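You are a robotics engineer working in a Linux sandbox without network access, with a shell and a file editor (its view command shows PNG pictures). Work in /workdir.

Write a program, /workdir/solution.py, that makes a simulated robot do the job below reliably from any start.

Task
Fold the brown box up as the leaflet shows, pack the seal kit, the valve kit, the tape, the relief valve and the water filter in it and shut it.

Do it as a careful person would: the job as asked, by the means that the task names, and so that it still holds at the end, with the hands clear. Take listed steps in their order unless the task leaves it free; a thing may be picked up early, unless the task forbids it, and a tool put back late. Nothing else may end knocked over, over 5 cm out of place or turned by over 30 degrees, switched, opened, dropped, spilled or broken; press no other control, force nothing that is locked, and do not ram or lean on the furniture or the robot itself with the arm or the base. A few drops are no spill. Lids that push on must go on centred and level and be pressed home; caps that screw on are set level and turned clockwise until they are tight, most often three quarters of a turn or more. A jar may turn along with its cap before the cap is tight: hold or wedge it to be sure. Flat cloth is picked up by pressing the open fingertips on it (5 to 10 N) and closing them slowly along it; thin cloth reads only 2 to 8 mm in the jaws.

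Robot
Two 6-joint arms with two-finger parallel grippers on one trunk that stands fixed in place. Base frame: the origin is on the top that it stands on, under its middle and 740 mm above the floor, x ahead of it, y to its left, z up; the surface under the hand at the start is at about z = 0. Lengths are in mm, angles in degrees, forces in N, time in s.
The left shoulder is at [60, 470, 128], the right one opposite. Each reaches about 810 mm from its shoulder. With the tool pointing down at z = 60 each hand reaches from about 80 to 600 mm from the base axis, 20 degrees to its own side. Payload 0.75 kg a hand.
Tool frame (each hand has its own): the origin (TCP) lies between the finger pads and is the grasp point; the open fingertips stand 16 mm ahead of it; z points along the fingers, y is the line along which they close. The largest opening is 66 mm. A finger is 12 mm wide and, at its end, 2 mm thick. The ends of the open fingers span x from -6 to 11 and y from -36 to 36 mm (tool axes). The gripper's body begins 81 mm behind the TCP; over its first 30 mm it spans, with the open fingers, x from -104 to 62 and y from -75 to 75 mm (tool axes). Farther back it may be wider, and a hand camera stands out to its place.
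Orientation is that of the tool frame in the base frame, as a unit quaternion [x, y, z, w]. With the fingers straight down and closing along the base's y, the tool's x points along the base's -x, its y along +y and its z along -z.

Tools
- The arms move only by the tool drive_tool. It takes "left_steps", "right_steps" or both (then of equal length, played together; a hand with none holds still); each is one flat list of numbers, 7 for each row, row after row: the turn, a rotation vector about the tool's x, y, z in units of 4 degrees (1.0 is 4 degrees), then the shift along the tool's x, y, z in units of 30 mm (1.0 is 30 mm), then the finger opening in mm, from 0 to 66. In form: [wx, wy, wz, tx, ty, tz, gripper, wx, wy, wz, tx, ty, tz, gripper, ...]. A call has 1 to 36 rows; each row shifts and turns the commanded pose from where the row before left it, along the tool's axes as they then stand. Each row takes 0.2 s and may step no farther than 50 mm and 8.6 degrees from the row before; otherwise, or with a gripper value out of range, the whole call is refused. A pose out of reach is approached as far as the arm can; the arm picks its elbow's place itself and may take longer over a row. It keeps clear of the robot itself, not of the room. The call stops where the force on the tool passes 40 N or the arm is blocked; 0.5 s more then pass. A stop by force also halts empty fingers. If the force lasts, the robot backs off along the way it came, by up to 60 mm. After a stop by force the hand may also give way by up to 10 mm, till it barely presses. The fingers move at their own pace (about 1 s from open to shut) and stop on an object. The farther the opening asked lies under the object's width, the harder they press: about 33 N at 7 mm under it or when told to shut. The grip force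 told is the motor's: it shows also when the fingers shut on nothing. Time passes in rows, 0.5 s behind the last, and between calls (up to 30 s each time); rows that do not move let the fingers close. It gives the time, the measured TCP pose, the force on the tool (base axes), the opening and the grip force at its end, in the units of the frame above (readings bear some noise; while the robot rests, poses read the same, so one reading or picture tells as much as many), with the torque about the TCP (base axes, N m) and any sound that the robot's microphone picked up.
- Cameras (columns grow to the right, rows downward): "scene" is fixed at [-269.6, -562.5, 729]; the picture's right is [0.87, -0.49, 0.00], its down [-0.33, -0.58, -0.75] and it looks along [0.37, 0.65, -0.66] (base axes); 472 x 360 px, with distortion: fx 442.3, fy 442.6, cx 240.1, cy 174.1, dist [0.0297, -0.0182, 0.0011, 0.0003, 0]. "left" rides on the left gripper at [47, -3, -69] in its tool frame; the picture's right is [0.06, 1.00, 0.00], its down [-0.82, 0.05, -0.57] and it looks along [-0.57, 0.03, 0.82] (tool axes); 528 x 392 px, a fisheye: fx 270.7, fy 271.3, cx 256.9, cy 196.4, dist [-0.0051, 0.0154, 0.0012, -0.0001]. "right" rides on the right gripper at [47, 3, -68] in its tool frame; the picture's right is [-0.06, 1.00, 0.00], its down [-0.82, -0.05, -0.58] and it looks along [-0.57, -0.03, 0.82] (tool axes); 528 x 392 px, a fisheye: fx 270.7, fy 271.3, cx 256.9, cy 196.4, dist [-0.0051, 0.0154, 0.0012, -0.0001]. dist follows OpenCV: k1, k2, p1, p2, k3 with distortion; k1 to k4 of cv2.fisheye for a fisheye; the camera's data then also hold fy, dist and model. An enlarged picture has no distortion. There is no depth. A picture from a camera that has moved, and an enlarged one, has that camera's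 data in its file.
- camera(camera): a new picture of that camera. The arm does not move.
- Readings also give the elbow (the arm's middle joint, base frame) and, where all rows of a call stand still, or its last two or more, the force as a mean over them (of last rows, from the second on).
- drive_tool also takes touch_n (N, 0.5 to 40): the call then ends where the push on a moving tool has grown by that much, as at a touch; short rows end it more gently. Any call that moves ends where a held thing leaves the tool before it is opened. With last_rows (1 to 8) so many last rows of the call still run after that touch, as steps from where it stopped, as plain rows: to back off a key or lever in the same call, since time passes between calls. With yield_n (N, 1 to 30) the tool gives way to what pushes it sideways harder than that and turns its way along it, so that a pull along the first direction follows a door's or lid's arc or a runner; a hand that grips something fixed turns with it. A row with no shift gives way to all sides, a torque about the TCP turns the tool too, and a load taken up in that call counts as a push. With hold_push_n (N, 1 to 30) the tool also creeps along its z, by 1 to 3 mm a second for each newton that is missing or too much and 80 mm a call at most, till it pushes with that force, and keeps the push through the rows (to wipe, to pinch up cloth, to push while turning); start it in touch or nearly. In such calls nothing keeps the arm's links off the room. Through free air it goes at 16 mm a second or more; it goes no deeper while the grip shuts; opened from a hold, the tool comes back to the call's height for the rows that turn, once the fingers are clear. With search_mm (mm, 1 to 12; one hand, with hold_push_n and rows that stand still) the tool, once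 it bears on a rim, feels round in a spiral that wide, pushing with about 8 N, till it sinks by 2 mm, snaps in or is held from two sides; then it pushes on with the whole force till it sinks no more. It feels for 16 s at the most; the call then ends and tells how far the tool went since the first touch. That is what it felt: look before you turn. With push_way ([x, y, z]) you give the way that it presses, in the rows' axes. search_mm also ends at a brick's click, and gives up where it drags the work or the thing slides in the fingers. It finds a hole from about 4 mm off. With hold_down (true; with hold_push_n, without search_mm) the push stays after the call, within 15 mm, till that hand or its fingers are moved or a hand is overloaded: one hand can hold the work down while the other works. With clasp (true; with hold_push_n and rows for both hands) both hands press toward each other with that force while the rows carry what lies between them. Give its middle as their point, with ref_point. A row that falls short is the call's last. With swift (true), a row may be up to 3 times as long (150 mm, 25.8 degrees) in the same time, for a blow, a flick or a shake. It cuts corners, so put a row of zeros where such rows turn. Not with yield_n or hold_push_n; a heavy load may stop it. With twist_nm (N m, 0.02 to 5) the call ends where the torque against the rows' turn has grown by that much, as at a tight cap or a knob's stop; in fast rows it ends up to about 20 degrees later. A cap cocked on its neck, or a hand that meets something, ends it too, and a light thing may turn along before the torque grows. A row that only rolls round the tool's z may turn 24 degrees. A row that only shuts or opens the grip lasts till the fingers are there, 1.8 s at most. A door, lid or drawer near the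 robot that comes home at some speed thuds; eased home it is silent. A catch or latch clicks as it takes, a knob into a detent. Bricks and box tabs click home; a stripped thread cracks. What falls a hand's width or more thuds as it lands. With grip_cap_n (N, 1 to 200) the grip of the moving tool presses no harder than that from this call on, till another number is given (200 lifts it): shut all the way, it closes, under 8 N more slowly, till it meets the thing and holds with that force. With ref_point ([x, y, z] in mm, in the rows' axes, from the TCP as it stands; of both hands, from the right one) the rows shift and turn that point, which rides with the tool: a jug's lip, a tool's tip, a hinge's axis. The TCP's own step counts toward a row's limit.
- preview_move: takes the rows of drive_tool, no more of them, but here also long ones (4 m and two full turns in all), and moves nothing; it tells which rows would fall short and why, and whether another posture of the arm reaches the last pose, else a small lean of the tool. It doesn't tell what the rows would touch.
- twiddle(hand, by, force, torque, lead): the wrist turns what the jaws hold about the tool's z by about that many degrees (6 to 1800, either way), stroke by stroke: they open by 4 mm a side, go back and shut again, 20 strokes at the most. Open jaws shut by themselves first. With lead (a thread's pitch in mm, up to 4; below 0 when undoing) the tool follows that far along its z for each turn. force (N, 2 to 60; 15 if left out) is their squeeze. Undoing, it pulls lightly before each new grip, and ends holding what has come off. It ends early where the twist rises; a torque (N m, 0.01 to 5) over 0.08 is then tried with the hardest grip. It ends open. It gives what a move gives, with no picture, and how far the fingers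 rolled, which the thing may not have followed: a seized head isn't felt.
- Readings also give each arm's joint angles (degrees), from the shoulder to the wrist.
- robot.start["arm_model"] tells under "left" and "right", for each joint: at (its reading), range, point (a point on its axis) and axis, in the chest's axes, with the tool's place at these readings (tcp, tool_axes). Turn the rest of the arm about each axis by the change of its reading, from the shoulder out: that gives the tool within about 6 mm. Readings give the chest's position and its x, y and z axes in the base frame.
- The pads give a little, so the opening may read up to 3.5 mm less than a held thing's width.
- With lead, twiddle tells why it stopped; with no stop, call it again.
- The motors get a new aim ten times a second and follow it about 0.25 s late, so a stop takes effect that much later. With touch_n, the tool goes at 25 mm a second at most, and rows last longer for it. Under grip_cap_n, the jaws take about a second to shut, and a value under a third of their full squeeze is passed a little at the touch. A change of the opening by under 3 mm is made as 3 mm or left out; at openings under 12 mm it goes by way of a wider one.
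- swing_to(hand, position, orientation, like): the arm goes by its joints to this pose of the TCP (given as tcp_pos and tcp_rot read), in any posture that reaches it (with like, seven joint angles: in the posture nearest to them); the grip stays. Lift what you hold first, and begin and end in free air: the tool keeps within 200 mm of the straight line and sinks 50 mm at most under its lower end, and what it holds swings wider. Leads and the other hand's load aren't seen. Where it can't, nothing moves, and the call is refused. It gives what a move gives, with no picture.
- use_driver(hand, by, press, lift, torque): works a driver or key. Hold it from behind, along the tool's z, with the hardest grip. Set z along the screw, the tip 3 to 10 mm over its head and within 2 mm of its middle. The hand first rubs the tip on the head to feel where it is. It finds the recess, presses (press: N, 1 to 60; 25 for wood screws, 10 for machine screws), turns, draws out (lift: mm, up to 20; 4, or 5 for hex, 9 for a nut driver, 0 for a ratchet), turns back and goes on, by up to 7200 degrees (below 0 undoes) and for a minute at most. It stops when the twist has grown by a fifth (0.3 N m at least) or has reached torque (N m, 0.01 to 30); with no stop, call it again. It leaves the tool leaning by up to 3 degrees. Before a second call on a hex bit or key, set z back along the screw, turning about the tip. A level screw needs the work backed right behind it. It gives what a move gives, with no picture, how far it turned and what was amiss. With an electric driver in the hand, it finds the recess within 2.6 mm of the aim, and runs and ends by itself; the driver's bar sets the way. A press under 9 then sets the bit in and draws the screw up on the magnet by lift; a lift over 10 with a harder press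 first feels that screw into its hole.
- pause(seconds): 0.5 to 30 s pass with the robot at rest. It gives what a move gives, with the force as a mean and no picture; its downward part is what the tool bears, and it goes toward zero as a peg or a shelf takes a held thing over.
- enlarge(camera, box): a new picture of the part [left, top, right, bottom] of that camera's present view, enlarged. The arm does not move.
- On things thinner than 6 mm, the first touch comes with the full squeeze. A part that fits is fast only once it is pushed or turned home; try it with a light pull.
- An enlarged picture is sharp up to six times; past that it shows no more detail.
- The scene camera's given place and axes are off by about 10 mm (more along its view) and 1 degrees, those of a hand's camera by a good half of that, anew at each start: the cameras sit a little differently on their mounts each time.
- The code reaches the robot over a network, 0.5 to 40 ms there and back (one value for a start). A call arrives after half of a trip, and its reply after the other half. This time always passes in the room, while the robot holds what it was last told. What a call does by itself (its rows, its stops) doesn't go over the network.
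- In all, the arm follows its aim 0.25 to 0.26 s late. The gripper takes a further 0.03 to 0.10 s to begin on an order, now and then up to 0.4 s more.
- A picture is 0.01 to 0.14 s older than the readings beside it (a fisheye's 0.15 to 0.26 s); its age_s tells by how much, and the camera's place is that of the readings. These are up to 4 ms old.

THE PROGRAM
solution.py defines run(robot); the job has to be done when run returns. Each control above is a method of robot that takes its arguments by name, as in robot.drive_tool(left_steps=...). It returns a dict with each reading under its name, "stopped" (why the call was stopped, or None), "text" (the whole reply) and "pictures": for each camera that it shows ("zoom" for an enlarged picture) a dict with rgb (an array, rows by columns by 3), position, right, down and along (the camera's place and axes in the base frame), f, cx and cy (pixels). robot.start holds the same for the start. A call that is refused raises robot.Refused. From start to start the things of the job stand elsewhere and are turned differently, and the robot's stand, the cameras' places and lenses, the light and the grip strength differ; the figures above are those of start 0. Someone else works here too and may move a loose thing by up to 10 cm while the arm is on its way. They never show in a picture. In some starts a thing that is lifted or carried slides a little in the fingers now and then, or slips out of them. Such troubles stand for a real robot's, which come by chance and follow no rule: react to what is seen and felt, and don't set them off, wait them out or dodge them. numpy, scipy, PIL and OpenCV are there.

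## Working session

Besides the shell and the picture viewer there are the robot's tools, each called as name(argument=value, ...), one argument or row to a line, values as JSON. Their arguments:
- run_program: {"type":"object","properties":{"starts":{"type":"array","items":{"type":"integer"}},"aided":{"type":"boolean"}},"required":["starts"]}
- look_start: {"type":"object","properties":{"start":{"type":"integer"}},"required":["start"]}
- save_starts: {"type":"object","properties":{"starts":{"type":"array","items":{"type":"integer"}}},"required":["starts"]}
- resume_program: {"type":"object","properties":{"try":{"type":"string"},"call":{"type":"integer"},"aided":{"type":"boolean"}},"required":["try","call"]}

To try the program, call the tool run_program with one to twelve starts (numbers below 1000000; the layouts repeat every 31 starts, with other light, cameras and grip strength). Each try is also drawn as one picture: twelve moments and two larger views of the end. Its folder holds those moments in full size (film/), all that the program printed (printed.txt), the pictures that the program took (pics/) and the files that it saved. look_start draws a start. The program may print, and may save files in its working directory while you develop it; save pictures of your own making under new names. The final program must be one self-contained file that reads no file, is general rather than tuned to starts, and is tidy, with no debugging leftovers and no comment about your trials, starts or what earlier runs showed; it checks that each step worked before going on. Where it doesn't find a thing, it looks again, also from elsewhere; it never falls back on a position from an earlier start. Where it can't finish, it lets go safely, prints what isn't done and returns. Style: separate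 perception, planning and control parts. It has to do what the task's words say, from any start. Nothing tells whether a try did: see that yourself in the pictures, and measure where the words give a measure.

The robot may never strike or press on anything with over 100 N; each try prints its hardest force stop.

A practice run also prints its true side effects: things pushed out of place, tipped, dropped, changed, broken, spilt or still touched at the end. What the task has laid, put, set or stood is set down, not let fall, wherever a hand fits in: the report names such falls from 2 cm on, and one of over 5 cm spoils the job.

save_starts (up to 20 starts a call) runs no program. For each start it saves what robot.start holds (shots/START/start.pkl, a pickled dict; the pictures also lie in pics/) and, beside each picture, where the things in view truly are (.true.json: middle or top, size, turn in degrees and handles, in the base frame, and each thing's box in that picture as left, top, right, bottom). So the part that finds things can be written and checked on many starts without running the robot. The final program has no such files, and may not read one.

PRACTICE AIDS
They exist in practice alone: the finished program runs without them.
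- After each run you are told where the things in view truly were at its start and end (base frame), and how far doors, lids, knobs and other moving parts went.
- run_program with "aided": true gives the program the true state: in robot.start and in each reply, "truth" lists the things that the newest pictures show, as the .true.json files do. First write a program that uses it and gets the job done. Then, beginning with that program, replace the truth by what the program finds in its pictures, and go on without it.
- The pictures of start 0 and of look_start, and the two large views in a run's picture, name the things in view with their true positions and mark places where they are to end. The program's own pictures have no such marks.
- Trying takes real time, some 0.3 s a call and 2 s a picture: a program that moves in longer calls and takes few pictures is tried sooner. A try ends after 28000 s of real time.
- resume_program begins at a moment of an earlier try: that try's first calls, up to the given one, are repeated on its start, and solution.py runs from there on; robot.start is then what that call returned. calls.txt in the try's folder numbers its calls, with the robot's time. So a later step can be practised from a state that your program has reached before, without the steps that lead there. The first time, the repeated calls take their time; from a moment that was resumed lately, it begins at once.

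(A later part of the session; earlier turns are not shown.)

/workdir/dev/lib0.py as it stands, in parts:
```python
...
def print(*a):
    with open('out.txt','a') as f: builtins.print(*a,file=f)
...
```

run_program(
  starts=[328,329,331,335,321,323,333,317,322,320],
  aided=true,
)

```text
start 328: the program ran to its end; ended at 603 s after 476 calls; force stops 0; side effects: kit box is still touched; picture: runs/067_start328/film.png
truly, at the start (base frame, mm): brown box middle [60.0, 172.0, 2.0], turned -20.0 degrees; seal kit middle [13.0, -190.0, 22.0], turned -8.0 degrees; brown box inside top [60.0, 174.0, 3.0], turned -20.0 degrees; valve kit middle [3.0, -289.0, 22.0], turned -3.0 degrees; tape middle [112.0, -200.0, 21.0], turned -96.0 degrees; relief valve middle [107.0, -300.0, 23.0], turned -96.0 degrees; water filter middle [197.0, -259.0, 23.0], turned -6.0 degrees; brown box right lid wing middle [247.0, 333.0, 2.0], turned to 0.0 degrees (shut 90.0, open 0.0); brown box lid flap middle [164.0, 464.0, 2.0], turned to 0.0 degrees (shut 90.0, open 0.0); brown box lid middle [131.0, 371.0, 2.0], turned to 0.0 degrees (shut 90.0, open 0.0); brown box right back ear middle [221.0, 229.0, 2.0], turned to 0.0 degrees (shut 90.0, open 0.0); box leaflet middle [395.0, 109.0, 133.0], turned -97.0 degrees; spares board middle [92.0, -248.0, 6.0], turned -96.0 degrees; brown box back wall middle [96.0, 274.0, 2.0], turned to -0.0 degrees (shut 90.0, open 0.0); brown box left lid wing middle [16.0, 416.0, 2.0], turned to 0.0 degrees (shut 90.0, open 0.0); orange t-shirt middle [616.0, -284.0, 46.0], its own corners (two of the hem, then the upper outer ends) [[518.0, -241.0, 2.0], [550.0, -260.0, 1.0], [520.0, -324.0, 30.0], [520.0, -309.0,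 4.0]], the middle of its top edge [675.0, -305.0, 79.0], 12% lying open
truly, at the end (base frame, mm): brown box middle [183.0, 211.0, 2.0], turned -2.0 degrees; seal kit middle [13.0, -190.0, 22.0], turned -8.0 degrees; brown box inside top [183.0, 213.0, 3.0], turned -2.0 degrees; valve kit middle [3.0, -289.0, 22.0], turned -3.0 degrees; tape middle [112.0, -200.0, 21.0], turned -96.0 degrees; relief valve middle [107.0, -300.0, 23.0], turned -96.0 degrees; brown box left side middle [50.0, 216.0, 2.0], turned to 0.3 degrees (shut 90.0, open 0.0); brown box front wall middle [179.0, 103.0, 2.0], turned to 0.2 degrees (shut 90.0, open 0.0); brown box left front ear middle [46.0, 109.0, 2.0], turned to 0.3 degrees (shut 90.0, open 0.0); brown box right side middle [292.0, 207.0, 28.0], turned to 83.9 degrees (shut 90.0, open 0.0); brown box back wall middle [187.0, 320.0, 2.0], turned to 0.0 degrees (shut 90.0, open 0.0); brown box wall top middle [178.0, 73.0, 2.0], turned to -0.0 degrees (shut 90.0, open 0.0); brown box left back ear middle [54.0, 324.0, 2.0], turned to 0.6 degrees (shut 90.0, open 0.0); brown box right front ear middle [291.0, 100.0, 28.0], turned to -6.9 degrees (shut 90.0, open 0.0); brown box inner wall middle [177.0, 44.0, 2.0], turned to -0.0 degrees (shut 90.0, open 0.0); brown box right back ear middle [300.0, 314.0, 27.0], turned to -7.0 degrees (shut 90.0, open 0.0)
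truly, parts that move: brown box right lid wing turns from 90 (shut) to 0 (open) degrees: 0 at the start, 0 to 0.1 on the way, 0.1 at the end; brown box lid flap turns from 90 (shut) to 0 (open) degrees: 0 at the start, 0 to 0 on the way, 0 at the end; brown box lid turns from 90 (shut) to 0 (open) degrees: 0 at the start, -0.1 to 0.2 on the way, -0.1 at the end; brown box right back ear turns from 90 (shut) to 0 (open) degrees: 0 at the start, -19.9 to 0.3 on the way, -7 at the end; brown box back wall turns from 90 (shut) to 0 (open) degrees: -0 at the start, -0.6 to 0.2 on the way, 0 at the end; brown box left lid wing turns from 90 (shut) to 0 (open) degrees: 0 at the start, 0 to 0 on the way, 0 at the end; brown box right side turns from 90 (shut) to 0 (open) degrees: 0 at the start, 0 to 143.5 on the way, 83.9 at the end; brown box right front ear turns from 90 (shut) to 0 (open) degrees: -0 at the start, -20 to 0.1 on the way, -6.9 at the end
Trying again: the right side does not rise.
Trying again: the left side does not rise.
Trying again: the left side does not rise.
Trying again: the left side does not rise.
Trying again: the left side does not rise.

start 329: the program ran to its end; ended at 138 s after 95 calls; force stops 0; side effects: none; picture: runs/067_start329/film.png
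truly, at the start (base frame, mm): brown box middle [91.0, 188.0, 2.0], turned 1.0 degrees; seal kit middle [28.0, -139.0, 22.0], turned -4.0 degrees; brown box inside top [91.0, 189.0, 3.0], turned 1.0 degrees; valve kit middle [24.0, -239.0, 22.0], turned 1.0 degrees; tape middle [128.0, -142.0, 21.0], turned -92.0 degrees; relief valve middle [129.0, -242.0, 23.0], turned -92.0 degrees; water filter middle [216.0, -195.0, 23.0], turned -2.0 degrees; brown box right lid wing middle [211.0, 403.0, 2.0], turned to 0.0 degrees (shut 90.0, open 0.0); brown box right back ear middle [223.0, 296.0, 2.0], turned to 0.0 degrees (shut 90.0, open 0.0); orange t-shirt middle [617.0, -284.0, 46.0], its own corners (two of the hem, then the upper outer ends) [[518.0, -241.0, 2.0], [550.0, -259.0, 1.0], [520.0, -323.0, 30.0], [520.0, -309.0, 4.0]], the middle of its top edge [675.0, -305.0, 79.0], 12% lying open; spares board middle [111.0, -192.0, 6.0], turned -92.0 degrees; box leaflet middle [399.0, 113.0, 133.0], turned -86.0 degrees; brown box lid flap middle [88.0, 497.0, 2.0], turned to 0.0 degrees (shut 90.0, open 0.0); brown box lid middle [89.0, 399.0, 2.0], turned to 0.0 degrees (shut 90.0, open 0.0); brown box right side middle [224.0, 189.0, 2.0], turned to 0.0 degrees (shut 90.0, open 0.0); brown box back wall middle [90.0, 296.0, 2.0], turned to -0.0 degrees (shut 90.0, open 0.0)
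truly, at the end (base frame, mm): brown box middle [101.0, 187.0, 2.0], turned 0.0 degrees; seal kit middle [28.0, -139.0, 22.0], turned -4.0 degrees; brown box inside top [101.0, 189.0, 3.0], turned 0.0 degrees; valve kit middle [24.0, -239.0, 22.0], turned 1.0 degrees; tape middle [128.0, -142.0, 21.0], turned -92.0 degrees; relief valve middle [129.0, -242.0, 23.0], turned -92.0 degrees; water filter middle [216.0, -195.0, 23.0], turned -2.0 degrees; spares board middle [111.0, -192.0, 6.0], turned -92.0 degrees; brown box right side middle [232.0, 187.0, 13.0], turned to 24.3 degrees (shut 90.0, open 0.0); brown box right back ear middle [231.0, 295.0, 12.0], turned to 0.0 degrees (shut 90.0, open 0.0); brown box back wall middle [101.0, 295.0, 2.0], turned to -0.0 degrees (shut 90.0, open 0.0); brown box right front ear middle [232.0, 80.0, 12.0], turned to 0.0 degrees (shut 90.0, open 0.0); brown box front wall middle [101.0, 79.0, 2.0], turned to 0.5 degrees (shut 90.0, open 0.0); box leaflet middle [404.0, 113.0, 133.0], turned -87.0 degrees; brown box right lid wing middle [223.0, 402.0, 2.0], turned to 0.0 degrees (shut 90.0, open 0.0); brown box lid middle [101.0, 398.0, 2.0], turned to 0.0 degrees (shut 90.0, open 0.0)
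truly, parts that move: brown box right lid wing turns from 90 (shut) to 0 (open) degrees: 0 at the start, 0 to 0 on the way, 0 at the end; brown box right back ear turns from 90 (shut) to 0 (open) degrees: 0 at the start, 0 to 0 on the way, 0 at the end; brown box lid flap turns from 90 (shut) to 0 (open) degrees: 0 at the start, 0 to 0 on the way, 0 at the end; brown box lid turns from 90 (shut) to 0 (open) degrees: 0 at the start, 0 to 0 on the way, 0 at the end; brown box right side turns from 90 (shut) to 0 (open) degrees: 0 at the start, 0 to 55.1 on the way, 24.3 at the end; brown box back wall turns from 90 (shut) to 0 (open) degrees: -0 at the start, -0 to -0 on the way, -0 at the end; brown box right front ear turns from 90 (shut) to 0 (open) degrees: -0 at the start, -0 to -0 on the way, 0 at the end; brown box front wall turns from 90 (shut) to 0 (open) degrees: -0 at the start, -0 to 0.6 on the way, 0.5 at the end
Trying again: the hands have no room to work together.
Trying again: an arm has no free way.
Trying again: the hands have no room to work together.
Trying again: the hands have no room to work together.

start 331: the program ran to its end; ended at 454 s after 302 calls; force stops 2, the hardest at 48 N; side effects: kit box is still touched; picture: runs/067_start331/film.png
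truly, at the start (base frame, mm): brown box middle [84.0, 182.0, 2.0], turned -19.0 degrees; seal kit middle [27.0, -139.0, 22.0], turned -9.0 degrees; brown box inside top [85.0, 183.0, 3.0], turned -19.0 degrees; valve kit middle [15.0, -238.0, 22.0], turned -4.0 degrees; tape middle [127.0, -152.0, 21.0], turned -97.0 degrees; relief valve middle [119.0, -251.0, 23.0], turned -97.0 degrees; water filter middle [210.0, -212.0, 23.0], turned -7.0 degrees; brown box right lid wing middle [270.0, 345.0, 2.0], turned to 0.0 degrees (shut 90.0, open 0.0); brown box lid flap middle [185.0, 475.0, 2.0], turned to 0.0 degrees (shut 90.0, open 0.0); brown box lid middle [153.0, 382.0, 2.0], turned to 0.0 degrees (shut 90.0, open 0.0); brown box right back ear middle [245.0, 240.0, 2.0], turned to 0.0 degrees (shut 90.0, open 0.0); spares board middle [105.0, -199.0, 6.0], turned -97.0 degrees; brown box back wall middle [119.0, 284.0, 2.0], turned to -0.0 degrees (shut 90.0, open 0.0); brown box left lid wing middle [38.0, 424.0, 2.0], turned to 0.0 degrees (shut 90.0, open 0.0); brown box right side middle [210.0, 138.0, 2.0], turned to 0.0 degrees (shut 90.0, open 0.0)
truly, at the end (base frame, mm): brown box middle [60.0, 176.0, 2.0], turned -24.0 degrees; seal kit middle [27.0, -139.0, 22.0], turned -9.0 degrees; brown box inside top [60.0, 177.0, 3.0], turned -24.0 degrees; valve kit middle [15.0, -238.0, 22.0], turned -4.0 degrees; relief valve middle [119.0, -251.0, 23.0], turned -97.0 degrees; water filter middle [210.0, -212.0, 23.0], turned -7.0 degrees; brown box right side middle [182.0, 123.0, 2.0], turned to 0.6 degrees (shut 90.0, open 0.0); brown box front wall middle [16.0, 77.0, 2.0], turned to 0.0 degrees (shut 90.0, open 0.0); brown box right front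 ear middle [139.0, 24.0, 2.0], turned to 0.2 degrees (shut 90.0, open 0.0); brown box back wall middle [103.0, 275.0, 2.0], turned to -0.0 degrees (shut 90.0, open 0.0); brown box right back ear middle [224.0, 221.0, 2.0], turned to 0.8 degrees (shut 90.0, open 0.0); brown box left side middle [-63.0, 229.0, 2.0], turned to 0.5 degrees (shut 90.0, open 0.0); brown box wall top middle [4.0, 49.0, 2.0], turned to -0.0 degrees (shut 90.0, open 0.0); brown box left front ear middle [-105.0, 130.0, 2.0], turned to 0.2 degrees (shut 90.0, open 0.0); brown box inner wall middle [-7.0, 22.0, 2.0], turned to 0.0 degrees (shut 90.0, open 0.0); brown box left back ear middle [-20.0, 327.0, 2.0], turned to 0.4 degrees (shut 90.0, open 0.0)
truly, parts that move: brown box right lid wing turns from 90 (shut) to 0 (open) degrees: 0 at the start, 0 to 0.1 on the way, 0.1 at the end; brown box lid flap turns from 90 (shut) to 0 (open) degrees: 0 at the start, 0 to 0 on the way, 0 at the end; brown box lid turns from 90 (shut) to 0 (open) degrees: 0 at the start, -0.1 to 0 on the way, -0 at the end; brown box right back ear turns from 90 (shut) to 0 (open) degrees: 0 at the start, 0 to 1 on the way, 0.8 at the end; brown box back wall turns from 90 (shut) to 0 (open) degrees: -0 at the start, -0 to 0.1 on the way, -0 at the end; brown box left lid wing turns from 90 (shut) to 0 (open) degrees: 0 at the start, 0 to 0.1 on the way, 0.1 at the end; brown box right side turns from 90 (shut) to 0 (open) degrees: 0 at the start, 0 to 1.3 on the way, 0.6 at the end; brown box front wall turns from 90 (shut) to 0 (open) degrees: -0 at the start, -0 to 0.5 on the way, 0 at the end
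Trying again: the right side does not rise.
Trying again: the right side does not rise.
Trying again: stopped in row 4 (left hand): the force on the tool passed its limit at 48 N (the readings are from after the stop); the commanded pose is now the measured one.
Trying again: the right side does not rise.

start 335: the program ran to its end; ended at 543 s after 427 calls; force stops 0; side effects: kit box is still touched; picture: runs/067_start335/film.png
truly, at the start (base frame, mm): brown box middle [70.0, 169.0, 2.0], turned 18.0 degrees; seal kit middle [3.0, -170.0, 22.0], turned -3.0 degrees; brown box inside top [69.0, 170.0, 3.0], turned 18.0 degrees; valve kit middle [2.0, -270.0, 22.0], turned 2.0 degrees; tape middle [103.0, -171.0, 21.0], turned -91.0 degrees; relief valve middle [107.0, -271.0, 23.0], turned -91.0 degrees; water filter middle [192.0, -223.0, 23.0], turned -1.0 degrees; box leaflet middle [377.0, 38.0, 133.0], turned -95.0 degrees; brown box right front ear middle [229.0, 108.0, 2.0], turned to -0.0 degrees (shut 90.0, open 0.0); brown box inner wall middle [122.0, 9.0, 2.0], turned to -0.0 degrees (shut 90.0, open 0.0); brown box wall top middle [113.0, 37.0, 2.0], turned to -0.0 degrees (shut 90.0, open 0.0); brown box front wall middle [103.0, 66.0, 2.0], turned to -0.0 degrees (shut 90.0, open 0.0); brown box right side middle [196.0, 210.0, 2.0], turned to 0.0 degrees (shut 90.0, open 0.0); spares board middle [87.0, -221.0, 6.0], turned -91.0 degrees; brown box left front ear middle [-23.0, 25.0, 2.0], turned to -0.0 degrees (shut 90.0, open 0.0); brown box right back ear middle [163.0, 312.0, 2.0], turned to 0.0 degrees (shut 90.0, open 0.0)
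truly, at the end (base frame, mm): brown box middle [171.0, 215.0, 2.0], turned -4.0 degrees; seal kit middle [3.0, -170.0, 22.0], turned -3.0 degrees; brown box inside top [171.0, 217.0, 3.0], turned -4.0 degrees; valve kit middle [2.0, -270.0, 22.0], turned 2.0 degrees; tape middle [103.0, -171.0, 21.0], turned -91.0 degrees; relief valve middle [107.0, -271.0, 23.0], turned -91.0 degrees; brown box left side middle [38.0, 224.0, 2.0], turned to 1.1 degrees (shut 90.0, open 0.0); brown box front wall middle [164.0, 107.0, 2.0], turned to 0.2 degrees (shut 90.0, open 0.0); brown box left front ear middle [32.0, 116.0, 2.0], turned to 0.4 degrees (shut 90.0, open 0.0); brown box right side middle [277.0, 208.0, 28.0], turned to 91.9 degrees (shut 90.0, open 0.0); brown box back wall middle [178.0, 323.0, 2.0], turned to 0.0 degrees (shut 90.0, open 0.0); brown box left back ear middle [46.0, 331.0, 2.0], turned to 0.4 degrees (shut 90.0, open 0.0); brown box wall top middle [163.0, 77.0, 2.0], turned to 0.0 degrees (shut 90.0, open 0.0); brown box right front ear middle [277.0, 101.0, 28.0], turned to -13.2 degrees (shut 90.0, open 0.0); brown box inner wall middle [161.0, 48.0, 2.0], turned to 0.0 degrees (shut 90.0, open 0.0); brown box right back ear middle [300.0, 309.0, 29.0], turned to -35.2 degrees (shut 90.0, open 0.0)
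truly, parts that move: brown box right front ear turns from 90 (shut) to 0 (open) degrees: -0 at the start, -67 to -0 on the way, -13.2 at the end; brown box inner wall turns from 90 (shut) to 0 (open) degrees: -0 at the start, -0 to -0 on the way, 0 at the end; brown box wall top turns from 90 (shut) to 0 (open) degrees: -0 at the start, -0 to -0 on the way, 0 at the end; brown box front wall turns from 90 (shut) to 0 (open) degrees: -0 at the start, -0 to 0.3 on the way, 0.2 at the end; brown box right side turns from 90 (shut) to 0 (open) degrees: 0 at the start, 0 to 157.7 on the way, 91.9 at the end; brown box left front ear turns from 90 (shut) to 0 (open) degrees: -0 at the start, -0 to 0.5 on the way, 0.4 at the end; brown box right back ear turns from 90 (shut) to 0 (open) degrees: 0 at the start, -67 to 0 on the way, -35.2 at the end; brown box back wall turns from 90 (shut) to 0 (open) degrees: -0 at the start, -0.1 to 0.2 on the way, 0 at the end
Trying again: the right side does not rise.
Trying again: the left side does not rise.
Trying again: the left side does not rise.
Trying again: the left side does not rise.
Trying again: the left side does not rise.

start 321: the program ran to its end; ended at 532 s after 398 calls; force stops 0; side effects: kit box is still touched; picture: runs/067_start321/film.png
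truly, at the start (base frame, mm): brown box middle [196.0, -95.0, 2.0], turned -165.0 degrees; seal kit middle [247.0, 211.0, 22.0], turned 177.0 degrees; brown box inside top [196.0, -96.0, 3.0], turned -165.0 degrees; valve kit middle [249.0, 310.0, 22.0], turned -178.0 degrees; tape middle [147.0, 212.0, 21.0], turned 89.0 degrees; relief valve middle [144.0, 312.0, 23.0], turned 89.0 degrees; water filter middle [58.0, 264.0, 23.0], turned 179.0 degrees; brown box lid flap middle [278.0, -393.0, 2.0], turned to 0.0 degrees (shut 90.0, open 0.0); brown box left lid wing middle [371.0, -269.0, 2.0], turned to 0.0 degrees (shut 90.0, open 0.0); brown box lid middle [252.0, -298.0, 2.0], turned to -0.0 degrees (shut 90.0, open 0.0); spares board middle [163.0, 262.0, 6.0], turned 89.0 degrees; brown box right lid wing middle [135.0, -334.0, 2.0], turned to 0.0 degrees (shut 90.0, open 0.0); brown box left back ear middle [353.0, -163.0, 2.0], turned to 0.0 degrees (shut 90.0, open 0.0); brown box back wall middle [225.0, -199.0, 2.0], turned to -0.0 degrees (shut 90.0, open 0.0); brown box right back ear middle [96.0, -234.0, 2.0], turned to 0.0 degrees (shut 90.0, open 0.0)
truly, at the end (base frame, mm): brown box middle [200.0, -222.0, 2.0], turned 176.0 degrees; seal kit middle [247.0, 211.0, 22.0], turned 177.0 degrees; brown box inside top [200.0, -224.0, 3.0], turned 176.0 degrees; valve kit middle [249.0, 310.0, 22.0], turned -178.0 degrees; tape middle [147.0, 212.0, 21.0], turned 89.0 degrees; relief valve middle [144.0, 312.0, 23.0], turned 89.0 degrees; water filter middle [58.0, 264.0, 23.0], turned 179.0 degrees; brown box right side middle [67.0, -212.0, 2.0], turned to 0.0 degrees (shut 90.0, open 0.0); brown box left side middle [305.0, -230.0, 28.0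], turned to 91.7 degrees (shut 90.0, open 0.0); brown box front wall middle [208.0, -114.0, 2.0], turned to 0.2 degrees (shut 90.0, open 0.0); brown box right front ear middle [75.0, -105.0, 2.0], turned to 0.2 degrees (shut 90.0, open 0.0); brown box back wall middle [191.0, -330.0, 2.0], turned to 0.0 degrees (shut 90.0, open 0.0); brown box right back ear middle [59.0, -319.0, 2.0], turned to 0.7 degrees (shut 90.0, open 0.0); brown box wall top middle [210.0, -84.0, 2.0], turned to -0.0 degrees (shut 90.0, open 0.0); brown box left front ear middle [331.0, -131.0, 29.0], turned to -37.4 degrees (shut 90.0, open 0.0); brown box inner wall middle [213.0, -55.0, 2.0], turned to -0.0 degrees (shut 90.0, open 0.0)
truly, parts that move: brown box lid flap turns from 90 (shut) to 0 (open) degrees: 0 at the start, 0 to 0 on the way, 0 at the end; brown box left lid wing turns from 90 (shut) to 0 (open) degrees: 0 at the start, 0 to 0.1 on the way, 0.1 at the end; brown box lid turns from 90 (shut) to 0 (open) degrees: -0 at the start, -0.1 to 0.1 on the way, 0 at the end; brown box right lid wing turns from 90 (shut) to 0 (open) degrees: 0 at the start, 0 to 0 on the way, 0 at the end; brown box left back ear turns from 90 (shut) to 0 (open) degrees: 0 at the start, -71.3 to 0 on the way, -37.7 at the end; brown box back wall turns from 90 (shut) to 0 (open) degrees: -0 at the start, -0.6 to 0.4 on the way, 0 at the end; brown box right back ear turns from 90 (shut) to 0 (open) degrees: 0 at the start, 0 to 0.7 on the way, 0.7 at the end; brown box inner wall turns from 90 (shut) to 0 (open) degrees: -0 at the start, -0 to -0 on the way, -0 at the end
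Trying again: the right side does not rise.
Trying again: the right side does not rise.
Trying again: the right side does not rise.
Trying again: the right side does not rise.

start 323: the program ran to its end; ended at 503 s after 414 calls; force stops 0; side effects: kit box is still touched; picture: runs/067_start323/film.png
truly, at the start (base frame, mm): brown box middle [50.0, 166.0, 2.0], turned 8.0 degrees; seal kit middle [23.0, -132.0, 22.0], turned -4.0 degrees; brown box inside top [50.0, 168.0, 3.0], turned 8.0 degrees; valve kit middle [21.0, -232.0, 22.0], turned 1.0 degrees; tape middle [123.0, -135.0, 21.0], turned -92.0 degrees; relief valve middle [126.0, -235.0, 23.0], turned -92.0 degrees; water filter middle [212.0, -188.0, 23.0], turned -2.0 degrees; brown box right lid wing middle [139.0, 396.0, 2.0], turned to 0.0 degrees (shut 90.0, open 0.0); brown box right back ear middle [166.0, 292.0, 2.0], turned to 0.0 degrees (shut 90.0, open 0.0); brown box right side middle [182.0, 185.0, 2.0], turned to 0.0 degrees (shut 90.0, open 0.0); orange t-shirt middle [617.0, -284.0, 46.0], its own corners (two of the hem, then the upper outer ends) [[518.0, -241.0, 2.0], [550.0, -259.0, 1.0], [520.0, -323.0, 30.0], [520.0, -309.0, 4.0]], the middle of its top edge [675.0, -305.0, 79.0], 12% lying open; spares board middle [107.0, -185.0, 6.0], turned -92.0 degrees; brown box lid middle [19.0, 375.0, 2.0], turned to 0.0 degrees (shut 90.0, open 0.0); box leaflet middle [431.0, 46.0, 133.0], turned -94.0 degrees
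truly, at the end (base frame, mm): brown box middle [191.0, 218.0, 2.0], turned 1.0 degrees; seal kit middle [23.0, -132.0, 22.0], turned -4.0 degrees; brown box inside top [191.0, 219.0, 3.0], turned 1.0 degrees; valve kit middle [21.0, -232.0, 22.0], turned 1.0 degrees; tape middle [123.0, -135.0, 21.0], turned -92.0 degrees; relief valve middle [126.0, -235.0, 23.0], turned -92.0 degrees; brown box left side middle [58.0, 216.0, 2.0], turned to 0.0 degrees (shut 90.0, open 0.0); brown box front wall middle [192.0, 109.0, 2.0], turned to 0.2 degrees (shut 90.0, open 0.0); brown box right side middle [296.0, 219.0, 28.0], turned to 92.5 degrees (shut 90.0, open 0.0); brown box left front ear middle [59.0, 108.0, 2.0], turned to 0.2 degrees (shut 90.0, open 0.0); brown box back wall middle [189.0, 326.0, 2.0], turned to 0.0 degrees (shut 90.0, open 0.0); brown box left back ear middle [56.0, 323.0, 2.0], turned to 0.5 degrees (shut 90.0, open 0.0); brown box wall top middle [193.0, 79.0, 2.0], turned to -0.0 degrees (shut 90.0, open 0.0); brown box right front ear middle [313.0, 116.0, 29.0], turned to -32.7 degrees (shut 90.0, open 0.0); brown box inner wall middle [193.0, 50.0, 2.0], turned to -0.0 degrees (shut 90.0, open 0.0); brown box right back ear middle [313.0, 321.0, 29.0], turned to -38.5 degrees (shut 90.0, open 0.0)
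truly, parts that move: brown box right lid wing turns from 90 (shut) to 0 (open) degrees: 0 at the start, 0 to 0 on the way, 0 at the end; brown box right back ear turns from 90 (shut) to 0 (open) degrees: 0 at the start, -71.5 to 0.1 on the way, -38.5 at the end; brown box right side turns from 90 (shut) to 0 (open) degrees: 0 at the start, 0 to 158.9 on the way, 92.5 at the end; brown box lid turns from 90 (shut) to 0 (open) degrees: 0 at the start, -0.1 to 0.1 on the way, 0.1 at the end; brown box back wall turns from 90 (shut) to 0 (open) degrees: -0 at the start, -0.1 to 0.3 on the way, 0 at the end; brown box right front ear turns from 90 (shut) to 0 (open) degrees: -0 at the start, -71.6 to -0 on the way, -32.7 at the end; brown box front wall turns from 90 (shut) to 0 (open) degrees: -0 at the start, -0 to 0.2 on the way, 0.2 at the end; brown box wall top turns from 90 (shut) to 0 (open) degrees: -0 at the start, -0 to -0 on the way, -0 at the end
Trying again: the left side does not rise.
Trying again: the left side does not rise.
Trying again: the left side does not rise.
Trying again: the left side does not rise.

start 333: the program ran to its end; ended at 575 s after 431 calls; force stops 0; side effects: kit box is still touched; picture: runs/067_start333/film.png
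truly, at the start (base frame, mm): brown box middle [38.0, 156.0, 2.0], turned -1.0 degrees; seal kit middle [12.0, -154.0, 22.0], turned -5.0 degrees; brown box inside top [38.0, 158.0, 3.0], turned -1.0 degrees; valve kit middle [8.0, -254.0, 22.0], turned 0.0 degrees; tape middle [112.0, -159.0, 21.0], turned -93.0 degrees; relief valve middle [113.0, -259.0, 23.0], turned -93.0 degrees; water filter middle [200.0, -213.0, 23.0], turned -3.0 degrees; spares board middle [95.0, -208.0, 6.0], turned -93.0 degrees; brown box right lid wing middle [163.0, 369.0, 2.0], turned to 0.0 degrees (shut 90.0, open 0.0); brown box right back ear middle [172.0, 262.0, 2.0], turned to 0.0 degrees (shut 90.0, open 0.0); orange t-shirt middle [617.0, -284.0, 46.0], its own corners (two of the hem, then the upper outer ends) [[518.0, -241.0, 2.0], [550.0, -259.0, 1.0], [520.0, -323.0, 30.0], [520.0, -309.0, 4.0]], the middle of its top edge [675.0, -305.0, 79.0], 12% lying open; box leaflet middle [404.0, 61.0, 133.0], turned -101.0 degrees
truly, at the end (base frame, mm): brown box middle [179.0, 217.0, 2.0], turned 2.0 degrees; seal kit middle [12.0, -154.0, 22.0], turned -5.0 degrees; brown box inside top [179.0, 219.0, 3.0], turned 2.0 degrees; valve kit middle [8.0, -254.0, 22.0], turned 0.0 degrees; tape middle [112.0, -159.0, 21.0], turned -93.0 degrees; relief valve middle [113.0, -259.0, 23.0], turned -93.0 degrees; brown box left side middle [46.0, 212.0, 2.0], turned to 0.0 degrees (shut 90.0, open 0.0); brown box front wall middle [183.0, 109.0, 2.0], turned to 0.1 degrees (shut 90.0, open 0.0); brown box right side middle [284.0, 221.0, 28.0], turned to 92.7 degrees (shut 90.0, open 0.0); brown box left front ear middle [50.0, 105.0, 2.0], turned to 0.2 degrees (shut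 90.0, open 0.0); brown box back wall middle [175.0, 325.0, 2.0], turned to 0.0 degrees (shut 90.0, open 0.0); brown box left back ear middle [42.0, 320.0, 2.0], turned to 0.7 degrees (shut 90.0, open 0.0); brown box wall top middle [184.0, 79.0, 2.0], turned to 0.0 degrees (shut 90.0, open 0.0); brown box right front ear middle [296.0, 115.0, 28.0], turned to -15.9 degrees (shut 90.0, open 0.0); brown box inner wall middle [185.0, 50.0, 2.0], turned to 0.0 degrees (shut 90.0, open 0.0); brown box right back ear middle [298.0, 323.0, 29.0], turned to -37.1 degrees (shut 90.0, open 0.0)
truly, parts that move: brown box right lid wing turns from 90 (shut) to 0 (open) degrees: 0 at the start, 0 to 0.1 on the way, 0.1 at the end; brown box right back ear turns from 90 (shut) to 0 (open) degrees: 0 at the start, -69.9 to 0.1 on the way, -37.1 at the end; brown box right side turns from 90 (shut) to 0 (open) degrees: 0 at the start, 0 to 158.4 on the way, 92.7 at the end; brown box back wall turns from 90 (shut) to 0 (open) degrees: -0 at the start, -0.3 to 0.2 on the way, 0 at the end; brown box lid turns from 90 (shut) to 0 (open) degrees: 0 at the start, -0.1 to 0.1 on the way, 0 at the end; brown box right front ear turns from 90 (shut) to 0 (open) degrees: -0 at the start, -69.9 to -0 on the way, -15.9 at the end; brown box front wall turns from 90 (shut) to 0 (open) degrees: -0 at the start, -0.3 to 0.3 on the way, 0.1 at the end; brown box wall top turns from 90 (shut) to 0 (open) degrees: -0 at the start, -0 to 0.1 on the way, 0 at the end
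Trying again: the left side does not rise.
Trying again: the left side does not rise.
Trying again: the left side does not rise.
Trying again: the left side does not rise.

start 317: the program ran to its end; ended at 574 s after 424 calls; force stops 0; side effects: kit box is still touched; picture: runs/067_start317/film.png
truly, at the start (base frame, mm): brown box middle [32.0, 149.0, 2.0], turned 0.0 degrees; seal kit middle [20.0, -194.0, 22.0], turned -12.0 degrees; brown box inside top [32.0, 151.0, 3.0], turned 0.0 degrees; valve kit middle [4.0, -292.0, 22.0], turned -7.0 degrees; tape middle [119.0, -210.0, 21.0], turned -100.0 degrees; relief valve middle [107.0, -310.0, 23.0], turned -100.0 degrees; water filter middle [199.0, -274.0, 23.0], turned -10.0 degrees; brown box right lid wing middle [155.0, 364.0, 2.0], turned to 0.0 degrees (shut 90.0, open 0.0); orange t-shirt middle [617.0, -284.0, 46.0], its own corners (two of the hem, then the upper outer ends) [[518.0, -241.0, 2.0], [550.0, -259.0, 1.0], [520.0, -323.0, 30.0], [520.0, -309.0, 4.0]], the middle of its top edge [675.0, -305.0, 79.0], 12% lying open; brown box right back ear middle [165.0, 257.0, 2.0], turned to 0.0 degrees (shut 90.0, open 0.0); spares board middle [96.0, -257.0, 6.0], turned -100.0 degrees
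truly, at the end (base frame, mm): brown box middle [200.0, 220.0, 2.0], turned 2.0 degrees; seal kit middle [20.0, -194.0, 22.0], turned -12.0 degrees; brown box inside top [200.0, 222.0, 3.0], turned 2.0 degrees; valve kit middle [4.0, -292.0, 22.0], turned -7.0 degrees; tape middle [119.0, -210.0, 21.0], turned -100.0 degrees; relief valve middle [107.0, -310.0, 23.0], turned -100.0 degrees; brown box left side middle [67.0, 214.0, 2.0], turned to 0.0 degrees (shut 90.0, open 0.0); brown box right side middle [306.0, 224.0, 28.0], turned to 92.5 degrees (shut 90.0, open 0.0); brown box front wall middle [205.0, 112.0, 2.0], turned to 0.2 degrees (shut 90.0, open 0.0); brown box left front ear middle [72.0, 107.0, 2.0], turned to 0.3 degrees (shut 90.0, open 0.0); brown box back wall middle [196.0, 328.0, 2.0], turned to 0.0 degrees (shut 90.0, open 0.0); brown box left back ear middle [63.0, 322.0, 2.0], turned to 0.4 degrees (shut 90.0, open 0.0); brown box wall top middle [206.0, 82.0, 2.0], turned to -0.0 degrees (shut 90.0, open 0.0); brown box right front ear middle [322.0, 120.0, 29.0], turned to -24.0 degrees (shut 90.0, open 0.0); brown box inner wall middle [207.0, 53.0, 2.0], turned to -0.0 degrees (shut 90.0, open 0.0); brown box right back ear middle [319.0, 326.0, 29.0], turned to -37.5 degrees (shut 90.0, open 0.0)
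truly, parts that move: brown box right lid wing turns from 90 (shut) to 0 (open) degrees: 0 at the start, 0 to 0.1 on the way, 0.1 at the end; brown box right back ear turns from 90 (shut) to 0 (open) degrees: 0 at the start, -68.4 to 0.2 on the way, -37.5 at the end; brown box right side turns from 90 (shut) to 0 (open) degrees: 0 at the start, 0 to 157.9 on the way, 92.5 at the end; brown box back wall turns from 90 (shut) to 0 (open) degrees: -0 at the start, -0.6 to 0.2 on the way, 0 at the end; brown box lid turns from 90 (shut) to 0 (open) degrees: 0 at the start, -0.1 to 0.2 on the way, 0.2 at the end; brown box right front ear turns from 90 (shut) to 0 (open) degrees: -0 at the start, -68.4 to -0 on the way, -24 at the end; brown box front wall turns from 90 (shut) to 0 (open) degrees: -0 at the start, -0 to 0.4 on the way, 0.2 at the end; brown box wall top turns from 90 (shut) to 0 (open) degrees: -0 at the start, -0 to -0 on the way, -0 at the end
Trying again: the left side does not rise.
Trying again: the left side does not rise.
Trying again: the left side does not rise.
Trying again: the left side does not rise.

start 322: the program ran to its end; ended at 341 s after 248 calls; force stops 0; side effects: kit box inner is still touched; picture: runs/067_start322/film.png
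truly, at the start (base frame, mm): brown box middle [67.0, 179.0, 2.0], turned 26.0 degrees; seal kit middle [10.0, -130.0, 22.0], turned -8.0 degrees; brown box inside top [67.0, 181.0, 3.0], turned 26.0 degrees; valve kit middle [1.0, -230.0, 22.0], turned -3.0 degrees; tape middle [110.0, -140.0, 21.0], turned -96.0 degrees; relief valve middle [105.0, -240.0, 23.0], turned -96.0 degrees; water filter middle [195.0, -198.0, 23.0], turned -6.0 degrees; box leaflet middle [372.0, -34.0, 133.0], turned -93.0 degrees; brown box inner wall middle [140.0, 28.0, 2.0], turned to -0.0 degrees (shut 90.0, open 0.0); brown box right front ear middle [234.0, 140.0, 2.0], turned to -0.0 degrees (shut 90.0, open 0.0); brown box wall top middle [127.0, 55.0, 2.0], turned to -0.0 degrees (shut 90.0, open 0.0); brown box front wall middle [114.0, 82.0, 2.0], turned to -0.0 degrees (shut 90.0, open 0.0); spares board middle [90.0, -188.0, 6.0], turned -96.0 degrees; brown box right side middle [187.0, 237.0, 2.0], turned to 0.0 degrees (shut 90.0, open 0.0); brown box left front ear middle [-6.0, 25.0, 2.0], turned to -0.0 degrees (shut 90.0, open 0.0); brown box left side middle [-53.0, 122.0, 2.0], turned to 0.0 degrees (shut 90.0, open 0.0)
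truly, at the end (base frame, mm): brown box middle [113.0, 212.0, 2.0], turned 1.0 degrees; seal kit middle [10.0, -130.0, 22.0], turned -8.0 degrees; brown box inside top [113.0, 214.0, 3.0], turned 1.0 degrees; valve kit middle [1.0, -230.0, 22.0], turned -3.0 degrees; tape middle [110.0, -140.0, 21.0], turned -96.0 degrees; relief valve middle [105.0, -240.0, 23.0], turned -96.0 degrees; water filter middle [195.0, -198.0, 23.0], turned -6.0 degrees; brown box left front ear middle [39.0, 135.0, 26.0], turned to 94.0 degrees (shut 90.0, open 0.0); brown box inner wall middle [115.0, 45.0, 2.0], turned to -0.0 degrees (shut 90.0, open 0.0); brown box wall top middle [115.0, 74.0, 2.0], turned to -0.0 degrees (shut 90.0, open 0.0); brown box front wall middle [115.0, 104.0, 2.0], turned to -0.0 degrees (shut 90.0, open 0.0); brown box right front ear middle [239.0, 113.0, 29.0], turned to -38.2 degrees (shut 90.0, open 0.0); brown box left side middle [9.0, 211.0, 28.0], turned to 94.0 degrees (shut 90.0, open 0.0); brown box right side middle [219.0, 214.0, 28.0], turned to 91.5 degrees (shut 90.0, open 0.0); brown box left back ear middle [-10.0, 312.0, 29.0], turned to -37.6 degrees (shut 90.0, open 0.0); box leaflet middle [372.0, -34.0, 133.0], turned -93.0 degrees
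truly, parts that move: brown box inner wall turns from 90 (shut) to 0 (open) degrees: -0 at the start, -0 to 0.1 on the way, -0 at the end; brown box right front ear turns from 90 (shut) to 0 (open) degrees: -0 at the start, -70.9 to -0 on the way, -38.2 at the end; brown box wall top turns from 90 (shut) to 0 (open) degrees: -0 at the start, -0.1 to -0 on the way, -0 at the end; brown box front wall turns from 90 (shut) to 0 (open) degrees: -0 at the start, -0.1 to 0.1 on the way, -0 at the end; brown box right side turns from 90 (shut) to 0 (open) degrees: 0 at the start, 0 to 158.7 on the way, 91.5 at the end; brown box left front ear turns from 90 (shut) to 0 (open) degrees: -0 at the start, -69 to 94 on the way, 94 at the end; brown box left side turns from 90 (shut) to 0 (open) degrees: 0 at the start, 0 to 158.1 on the way, 94 at the end; brown box right back ear turns from 90 (shut) to 0 (open) degrees: 0 at the start, -70.9 to 0.1 on the way, -38.3 at the end
Trying again: the left front ear is not between the fingers.
Trying again: the left front ear is not between the fingers.
Trying again: the left front ear is not between the fingers.
Trying again: the left front ear is not between the fingers.

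start 320: the program ran to its end; ended at 527 s after 407 calls; force stops 0; side effects: kit box is still touched; picture: runs/067_start320/film.png
truly, at the start (base frame, mm): brown box middle [87.0, 190.0, 2.0], turned -3.0 degrees; seal kit middle [13.0, -170.0, 22.0], turned -10.0 degrees; brown box inside top [87.0, 191.0, 3.0], turned -3.0 degrees; valve kit middle [-1.0, -269.0, 22.0], turned -5.0 degrees; tape middle [112.0, -184.0, 21.0], turned -98.0 degrees; relief valve middle [103.0, -284.0, 23.0], turned -98.0 degrees; water filter middle [194.0, -246.0, 23.0], turned -8.0 degrees; brown box right lid wing middle [219.0, 398.0, 2.0], turned to 0.0 degrees (shut 90.0, open 0.0); brown box right back ear middle [224.0, 291.0, 2.0], turned to 0.0 degrees (shut 90.0, open 0.0); spares board middle [90.0, -232.0, 6.0], turned -98.0 degrees; brown box lid flap middle [101.0, 499.0, 2.0], turned to 0.0 degrees (shut 90.0, open 0.0); orange t-shirt middle [616.0, -284.0, 46.0], its own corners (two of the hem, then the upper outer ends) [[518.0, -241.0, 2.0], [550.0, -260.0, 1.0], [520.0, -324.0, 30.0], [520.0, -309.0, 4.0]], the middle of its top edge [675.0, -305.0, 79.0], 12% lying open; box leaflet middle [425.0, 112.0, 133.0], turned -108.0 degrees; brown box lid middle [96.0, 401.0, 2.0], turned to 0.0 degrees (shut 90.0, open 0.0); brown box right side middle [220.0, 183.0, 2.0], turned to 0.0 degrees (shut 90.0, open 0.0); brown box back wall middle [92.0, 298.0, 2.0], turned to -0.0 degrees (shut 90.0, open 0.0)
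truly, at the end (base frame, mm): brown box middle [198.0, 218.0, 2.0], turned 1.0 degrees; seal kit middle [13.0, -170.0, 22.0], turned -10.0 degrees; brown box inside top [198.0, 220.0, 3.0], turned 1.0 degrees; valve kit middle [-1.0, -269.0, 22.0], turned -5.0 degrees; tape middle [112.0, -184.0, 21.0], turned -98.0 degrees; relief valve middle [103.0, -284.0, 23.0], turned -98.0 degrees; brown box left side middle [65.0, 216.0, 2.0], turned to 0.1 degrees (shut 90.0, open 0.0); brown box front wall middle [200.0, 110.0, 2.0], turned to 0.0 degrees (shut 90.0, open 0.0); brown box left front ear middle [67.0, 109.0, 2.0], turned to 0.2 degrees (shut 90.0, open 0.0); brown box right side middle [303.0, 220.0, 28.0], turned to 92.1 degrees (shut 90.0, open 0.0); brown box back wall middle [196.0, 327.0, 2.0], turned to 0.0 degrees (shut 90.0, open 0.0); brown box left back ear middle [63.0, 324.0, 2.0], turned to 0.5 degrees (shut 90.0, open 0.0); brown box wall top middle [200.0, 80.0, 2.0], turned to 0.0 degrees (shut 90.0, open 0.0); brown box right front ear middle [310.0, 113.0, 28.0], turned to -8.3 degrees (shut 90.0, open 0.0); brown box inner wall middle [201.0, 51.0, 2.0], turned to 0.0 degrees (shut 90.0, open 0.0); brown box right back ear middle [319.0, 322.0, 29.0], turned to -36.6 degrees (shut 90.0, open 0.0)
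truly, parts that move: brown box right lid wing turns from 90 (shut) to 0 (open) degrees: 0 at the start, 0 to 0.1 on the way, 0.1 at the end; brown box right back ear turns from 90 (shut) to 0 (open) degrees: 0 at the start, -69.1 to 0 on the way, -36.6 at the end; brown box lid flap turns from 90 (shut) to 0 (open) degrees: 0 at the start, 0 to 0 on the way, 0 at the end; brown box lid turns from 90 (shut) to 0 (open) degrees: 0 at the start, 0 to 0.2 on the way, 0 at the end; brown box right side turns from 90 (shut) to 0 (open) degrees: 0 at the start, 0 to 158.3 on the way, 92.1 at the end; brown box back wall turns from 90 (shut) to 0 (open) degrees: -0 at the start, -0.3 to 0.2 on the way, 0 at the end; brown box right front ear turns from 90 (shut) to 0 (open) degrees: -0 at the start, -69.1 to -0 on the way, -8.3 at the end; brown box front wall turns from 90 (shut) to 0 (open) degrees: -0 at the start, -0.1 to 0.2 on the way, 0 at the end
Trying again: the left side does not rise.
Trying again: the left side does not rise.
Trying again: the left side does not rise.
Trying again: the left side does not rise.
```

```bash
cd /workdir; for s in 323 331 322; do echo "## $s"; grep -E "^(down|push|lift|TROU)" runs/067_start$s/out.txt | sed 's/rbe[=~][-0-9]* rfe[=~][-0-9]*//' | cut -c1-110 | head -12; done; for d in runs/067_*; do echo -n "${d#runs/067_}: "; grep -E "^lift" $d/out.txt | sed -E 's/.*\] *//; s/[rl][bf]e[=~][-0-9]*//g; s/(front|lw|back)[=~][-0-9]*//g; s/[rl]s[=~][89][0-9]//; s/ //g' | tr '\n' ',' | cut -c1-70; echo; done
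```

```text
## 323
down   #55 l (166.2 0.8 1.7) e(-0.6 0.8 1.7) F(1 2 17) g0 [74 166 9] 
push   #56 l (159.1 0.7 1.7) e(-0.7 0.7 0.0) F(18 -4 -2) g0 [73 166 9] 
lift   #57 l (123.0 -0.9 39.4) e(-18.8 -0.9 -3.6) F(1 0 -3) g0 [74 165 9] rs=11
down   #63 l (167.6 0.7 4.3) e(0.5 0.7 1.8) F(-0 1 16) g0 [74 165 9] rs=11
push   #64 l (160.8 -0.0 7.1) e(1.0 -0.0 2.8) F(19 -5 2) g0 [74 165 9] rs=14
lift   #65 l (134.6 0.1 42.8) e(-7.3 0.1 -0.3) F(7 0 -1) g0 [73 165 9] rs=64
down   #119 l (-166.1 0.6 0.4) e(0.6 0.6 0.4) F(-1 1 15) g0 [167 212 1] rs=93 
push   #120 l (-151.2 -0.2 0.6) e(8.5 -0.2 0.2) F(-10 -3 2) g0 [174 212 1] rs=93 
lift   #121 l (-127.7 -0.7 39.4) e(14.2 -0.7 -2.3) F(-1 0 -4) g0 [177 213 1] rs=93  ls=1
down   #127 l (-167.2 -0.0 7.8) e(0.4 -0.0 0.5) F(2 2 12) g0 [177 213 1] rs=93  ls=1
push   #128 l (-153.3 -0.5 8.1) e(6.2 -0.5 0.2) F(-11 -2 0) g0 [178 213 1] rs=93  ls=1
lift   #129 l (-127.7 -1.2 40.4) e(14.2 -1.2 -1.3) F(-1 -1 -5) g0 [183 214 1] rs=93 
## 331
down   #64 l (166.5 0.9 -0.0) e(-0.3 0.9 -0.0) F(-1 -0 13) g0 [74 182 -19] 
push   #65 l (147.7 -2.1 0.2) e(-12.1 -2.1 0.2) F(12 -3 2) g0 [63 186 -20] rbe=1
lift   #66 l (121.9 -0.8 33.6) e(-20.0 -0.8 -7.7) F(3 -4 -2) g0 [59 188 -20] rs=1 rbe=1
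down   #72 l (166.5 0.2 -1.8) e(0.1 0.2 -0.0) F(-0 -1 12) g0 [59 188 -20] rs=1 rbe=1
push   #73 l (151.0 -1.5 -1.7) e(-8.7 -1.5 0.1) F(15 -4 -1) g0 [51 192 -21] rbe=1
lift   #74 l (120.8 3.8 31.2) e(-21.1 3.8 -10.1) F(2 -1 -4) g0 [46 194 -21] rs=1 rbe=1
down   #80 l (165.7 1.5 -1.2) e(-0.8 1.5 -0.0) F(-2 0 14) g0 [46 194 -21] rs=1 rbe=1
push   #81 l (151.2 0.3 -0.9) e(-8.5 0.3 0.3) F(15 -2 1) g0 [39 197 -21] rbe=1
lift   #82 l (125.2 3.4 33.8) e(-16.7 3.4 -7.5) F(6 -3 -2) g0 [34 200 -21] rs=1 rbe=1
down   #88 l (164.8 1.9 -1.3) e(-1.8 1.9 -0.1) F(-1 -0 15) g0 [34 200 -21] rs=1 rbe=1
push   #89 l (154.5 0.7 -1.3) e(-5.2 0.7 0.1) F(19 -4 -0) g0 [29 202 -21] rbe=1
lift   #90 l (129.1 4.8 34.4) e(-12.8 4.8 -6.8) F(8 -3 -1) g0 [24 204 -21] rs=1 rbe=1
## 322
down   #56 l (166.3 2.2 0.1) e(-0.5 2.2 0.1) F(-0 1 17) g0 [57 176 26] 
push   #57 l (159.8 1.9 0.2) e(0.1 1.9 0.2) F(16 -2 3) g0 [57 176 26] 
lift   #58 l (129.4 1.2 40.1) e(-12.5 1.2 -1.3) F(1 0 -4) g0 [57 176 26] rs=3
down   #64 l (168.5 2.2 0.9) e(1.6 2.2 0.1) F(-0 2 18) g0 [57 175 26] rs=3
push   #65 l (160.4 2.0 1.0) e(0.7 2.0 0.2) F(17 -2 1) g0 [57 175 26] rs=3
lift   #66 l (140.6 1.3 40.0) e(-1.3 1.3 -1.4) F(10 4 1) g0 [56 175 25] rs=52
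down   #119 l (-167.7 -0.6 1.2) e(-0.9 -0.6 1.2) F(2 4 27) g0 [134 205 -2] rs=92 
push   #120 l (-157.9 -1.8 1.1) e(1.9 -1.8 -0.1) F(-17 -7 -2) g0 [134 205 -2] rs=92 
lift   #121 l (-128.5 -0.1 38.9) e(13.4 -0.1 -3.7) F(-1 0 -4) g0 [131 205 -2] rs=92  ls=3
down   #127 l (-168.4 -0.7 4.1) e(-1.2 -0.7 1.2) F(2 2 21) g0 [131 205 -2] rs=92  ls=3
push   #128 l (-158.1 -1.5 4.1) e(1.6 -1.5 0.1) F(-15 -5 -1) g0 [131 205 -2] rs=92  ls=3
lift   #129 l (-140.7 -1.0 40.9) e(1.1 -1.0 -1.6) F(-8 0 -2) g0 [131 205 -2] rs=92  ls=48
start317: rs=8,rs=58,ls=1,ls=1,,,ls=1,,ls=1,,ls=1,,ls=1,,ls=1,,ls=1,,ls=1,,ls=1,

start320: rs=8,rs=58,,,,,ls=1,,ls=1,,ls=1,ls=1,ls=1,,ls=1,,ls=1,,ls=1,ls=1,,,

start321: ls=60,,rs=1,,,rs=1,,rs=1,,,rs=1,,rs=1,,,rs=1,,rs=1,,rs=1,,

start322: rs=3,rs=52,ls=3,ls=48,

start323: rs=11,rs=64,ls=1,,,,,,,ls=1,,,ls=1,ls=1,,,,ls=1,,ls=1,ls=1,,

start328: ,,,,rs=2,rs=50,ls=1,ls=1,,,ls=1,,ls=1,,ls=1,,,,ls=1,,ls=1,,ls=1,,ls=1,

start329: rs=6,rs=55,

start331: rs=1,rs=1,rs=1,rs=1,rs=1,rs=1,rs=1,rs=1,rs=1,rs=1,rs=1,,,rs=1,

start333: rs=4,rs=56,rs=74,ls=1,,,,ls=1,,ls=1,,ls=1,,ls=1,,ls=1,,ls=1,,,,,,

start335: rs=3,rs=57,rs=72,rs=71,ls=1,,,,,ls=1,,,ls=1,ls=1,,ls=1,ls=1,,ls=1,,ls=
```

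```bash
cd /workdir && cat > /tmp/t5.py <<'E'
import pickle,sys,numpy as np
np.set_printoptions(precision=0,suppress=True,linewidth=200)
for r in sys.argv[1:]:
    LOG,P=pickle.load(open(f'/workdir/runs/{r}/log.pkl','rb')); print('##',r); n=0
    for e in LOG:
        for h,o in(('left','right'),('right','left')):
            f=e[h][3]
            if abs(f[2]+7)<.01 and np.hypot(*f[:2])>12 and n<4:
                n+=1; print(h[0],'cmd',f,'read',np.array(e[h][6]),'| holder cmd',e[o][3],'read',np.array(e[o][6]),'q',e[o][0],'dq',np.round(e[o][1]-e[o][0],1).tolist())
E
python3 /tmp/t5.py 067_start323 067_start322 067_start331 062_start120 2>&1 | cut -c1-200
```

```text
## 067_start323
l cmd [-19.  -3.  -7.] read [18. -1. -2.] | holder cmd [ 10.   2. -24.] read [-9.  7. 16.] q [91. 42. 74.  1. 32. -2.] dq [-4.2, 1.2, 1.2, -1.2, 1.2, 0.6]
l cmd [-19.  -3.  -7.] read [20. -2.  2.] | holder cmd [ 10.   2. -24.] read [-9.  1. 16.] q [91. 42. 74.  0. 32. -2.] dq [-4.2, 1.2, 1.2, -0.6, 1.2, -0.0]
l cmd [19.  1. -7.] read [-10.  -3.   2.] | holder cmd [-10.  -0. -24.] read [ 0. -1. 17.] q [81. 51. 61.  0. 23. -2.] dq [0.5, 1.9, 0.5, 0.7, 1.9, -0.4]
l cmd [19.  1. -7.] read [-11.  -2.   0.] | holder cmd [-10.  -0. -24.] read [ 0. -4. 20.] q [81. 51. 61.  0. 24. -1.] dq [0.4, 1.8, 0.8, 0.6, 1.3, -0.6]
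## 067_start322
l cmd [-17.  -8.  -7.] read [15.  5.  3.] | holder cmd [  9.   5. -24.] read [-8. -2. 17.] q [ 87.  44.  68.  25.  42. -46.] dq [-3.8, 1.2, 0.9, -1.1, -0.2, -0.6]
l cmd [-17.  -8.  -7.] read [17.  6.  1.] | holder cmd [  9.   5. -24.] read [-9.  0. 18.] q [ 87.  44.  68.  26.  42. -46.] dq [-3.8, 1.3, 0.8, -1.2, -0.3, -0.5]
l cmd [19. -0. -7.] read [-17.  -7.  -2.] | holder cmd [-10.   0. -24.] read [ 9. -1. 16.] q [ 76.  56.  45.  21.  53. -40.] dq [4.9, 1.6, 1.0, -0.0, 1.6, -0.1]
l cmd [19. -0. -7.] read [-15.  -4.  -1.] | holder cmd [-10.   0. -24.] read [ 9. -0. 19.] q [ 76.  56.  44.  20.  53. -40.] dq [4.6, 1.5, 1.3, 0.3, 0.8, -0.2]
## 067_start331
l cmd [-18.   6.  -7.] read [11. -7.  2.] | holder cmd [ 10.  -3. -24.] read [ 0. -1. 17.] q [86. 42. 79.  2. 12. -3.] dq [-0.2, 1.8, 0.9, -1.1, 1.2, 0.8]
l cmd [-18.   7.  -7.] read [12. -8. -1.] | holder cmd [ 10.  -4. -24.] read [ 0. -1. 19.] q [86. 42. 79.  2. 12. -3.] dq [-0.4, 1.7, 1.0, -0.8, 1.2, 0.6]
l cmd [-18.   7.  -7.] read [13. -7.  1.] | holder cmd [ 10.  -4. -24.] read [ 0.  3. 18.] q [87. 42. 79.  2. 11. -3.] dq [-0.9, 1.8, 0.9, -0.7, 1.4, 0.5]
l cmd [-18.   7.  -7.] read [ 16. -11.  -0.] | holder cmd [ 10.  -4. -24.] read [-3.  0. 16.] q [87. 42. 79.  2. 11. -3.] dq [-1.2, 1.7, 0.9, -1.2, 1.4, 0.9]
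## 062_start120
l cmd [-27.  -0.  -7.] read [23. -6. -4.] | holder cmd [ 15.   0. -28.] read [-14.  -1.  17.] q [90. 41. 75.  1. 30. -1.] dq [-6.2, 1.7, 1.4, -1.2, 1.1, 0.3]
l cmd [27.  1. -7.] read [-21.  -7.  -3.] | holder cmd [-15.  -0. -28.] read [15.  0. 18.] q [78. 53. 52. -1. 41.  1.] dq [6.9, 1.7, 1.7, 1.1, 1.3, -0.3]
r cmd [-0. 18. -7.] read [ -3. -31.  13.] | holder cmd [  0. -10. -22.] read [ 0.  8. 30.] q [-53.   0. 135. -13.  44. -86.] dq [-0.9, -0.1, 0.2, -0.1, -0.7, 0.1]
```

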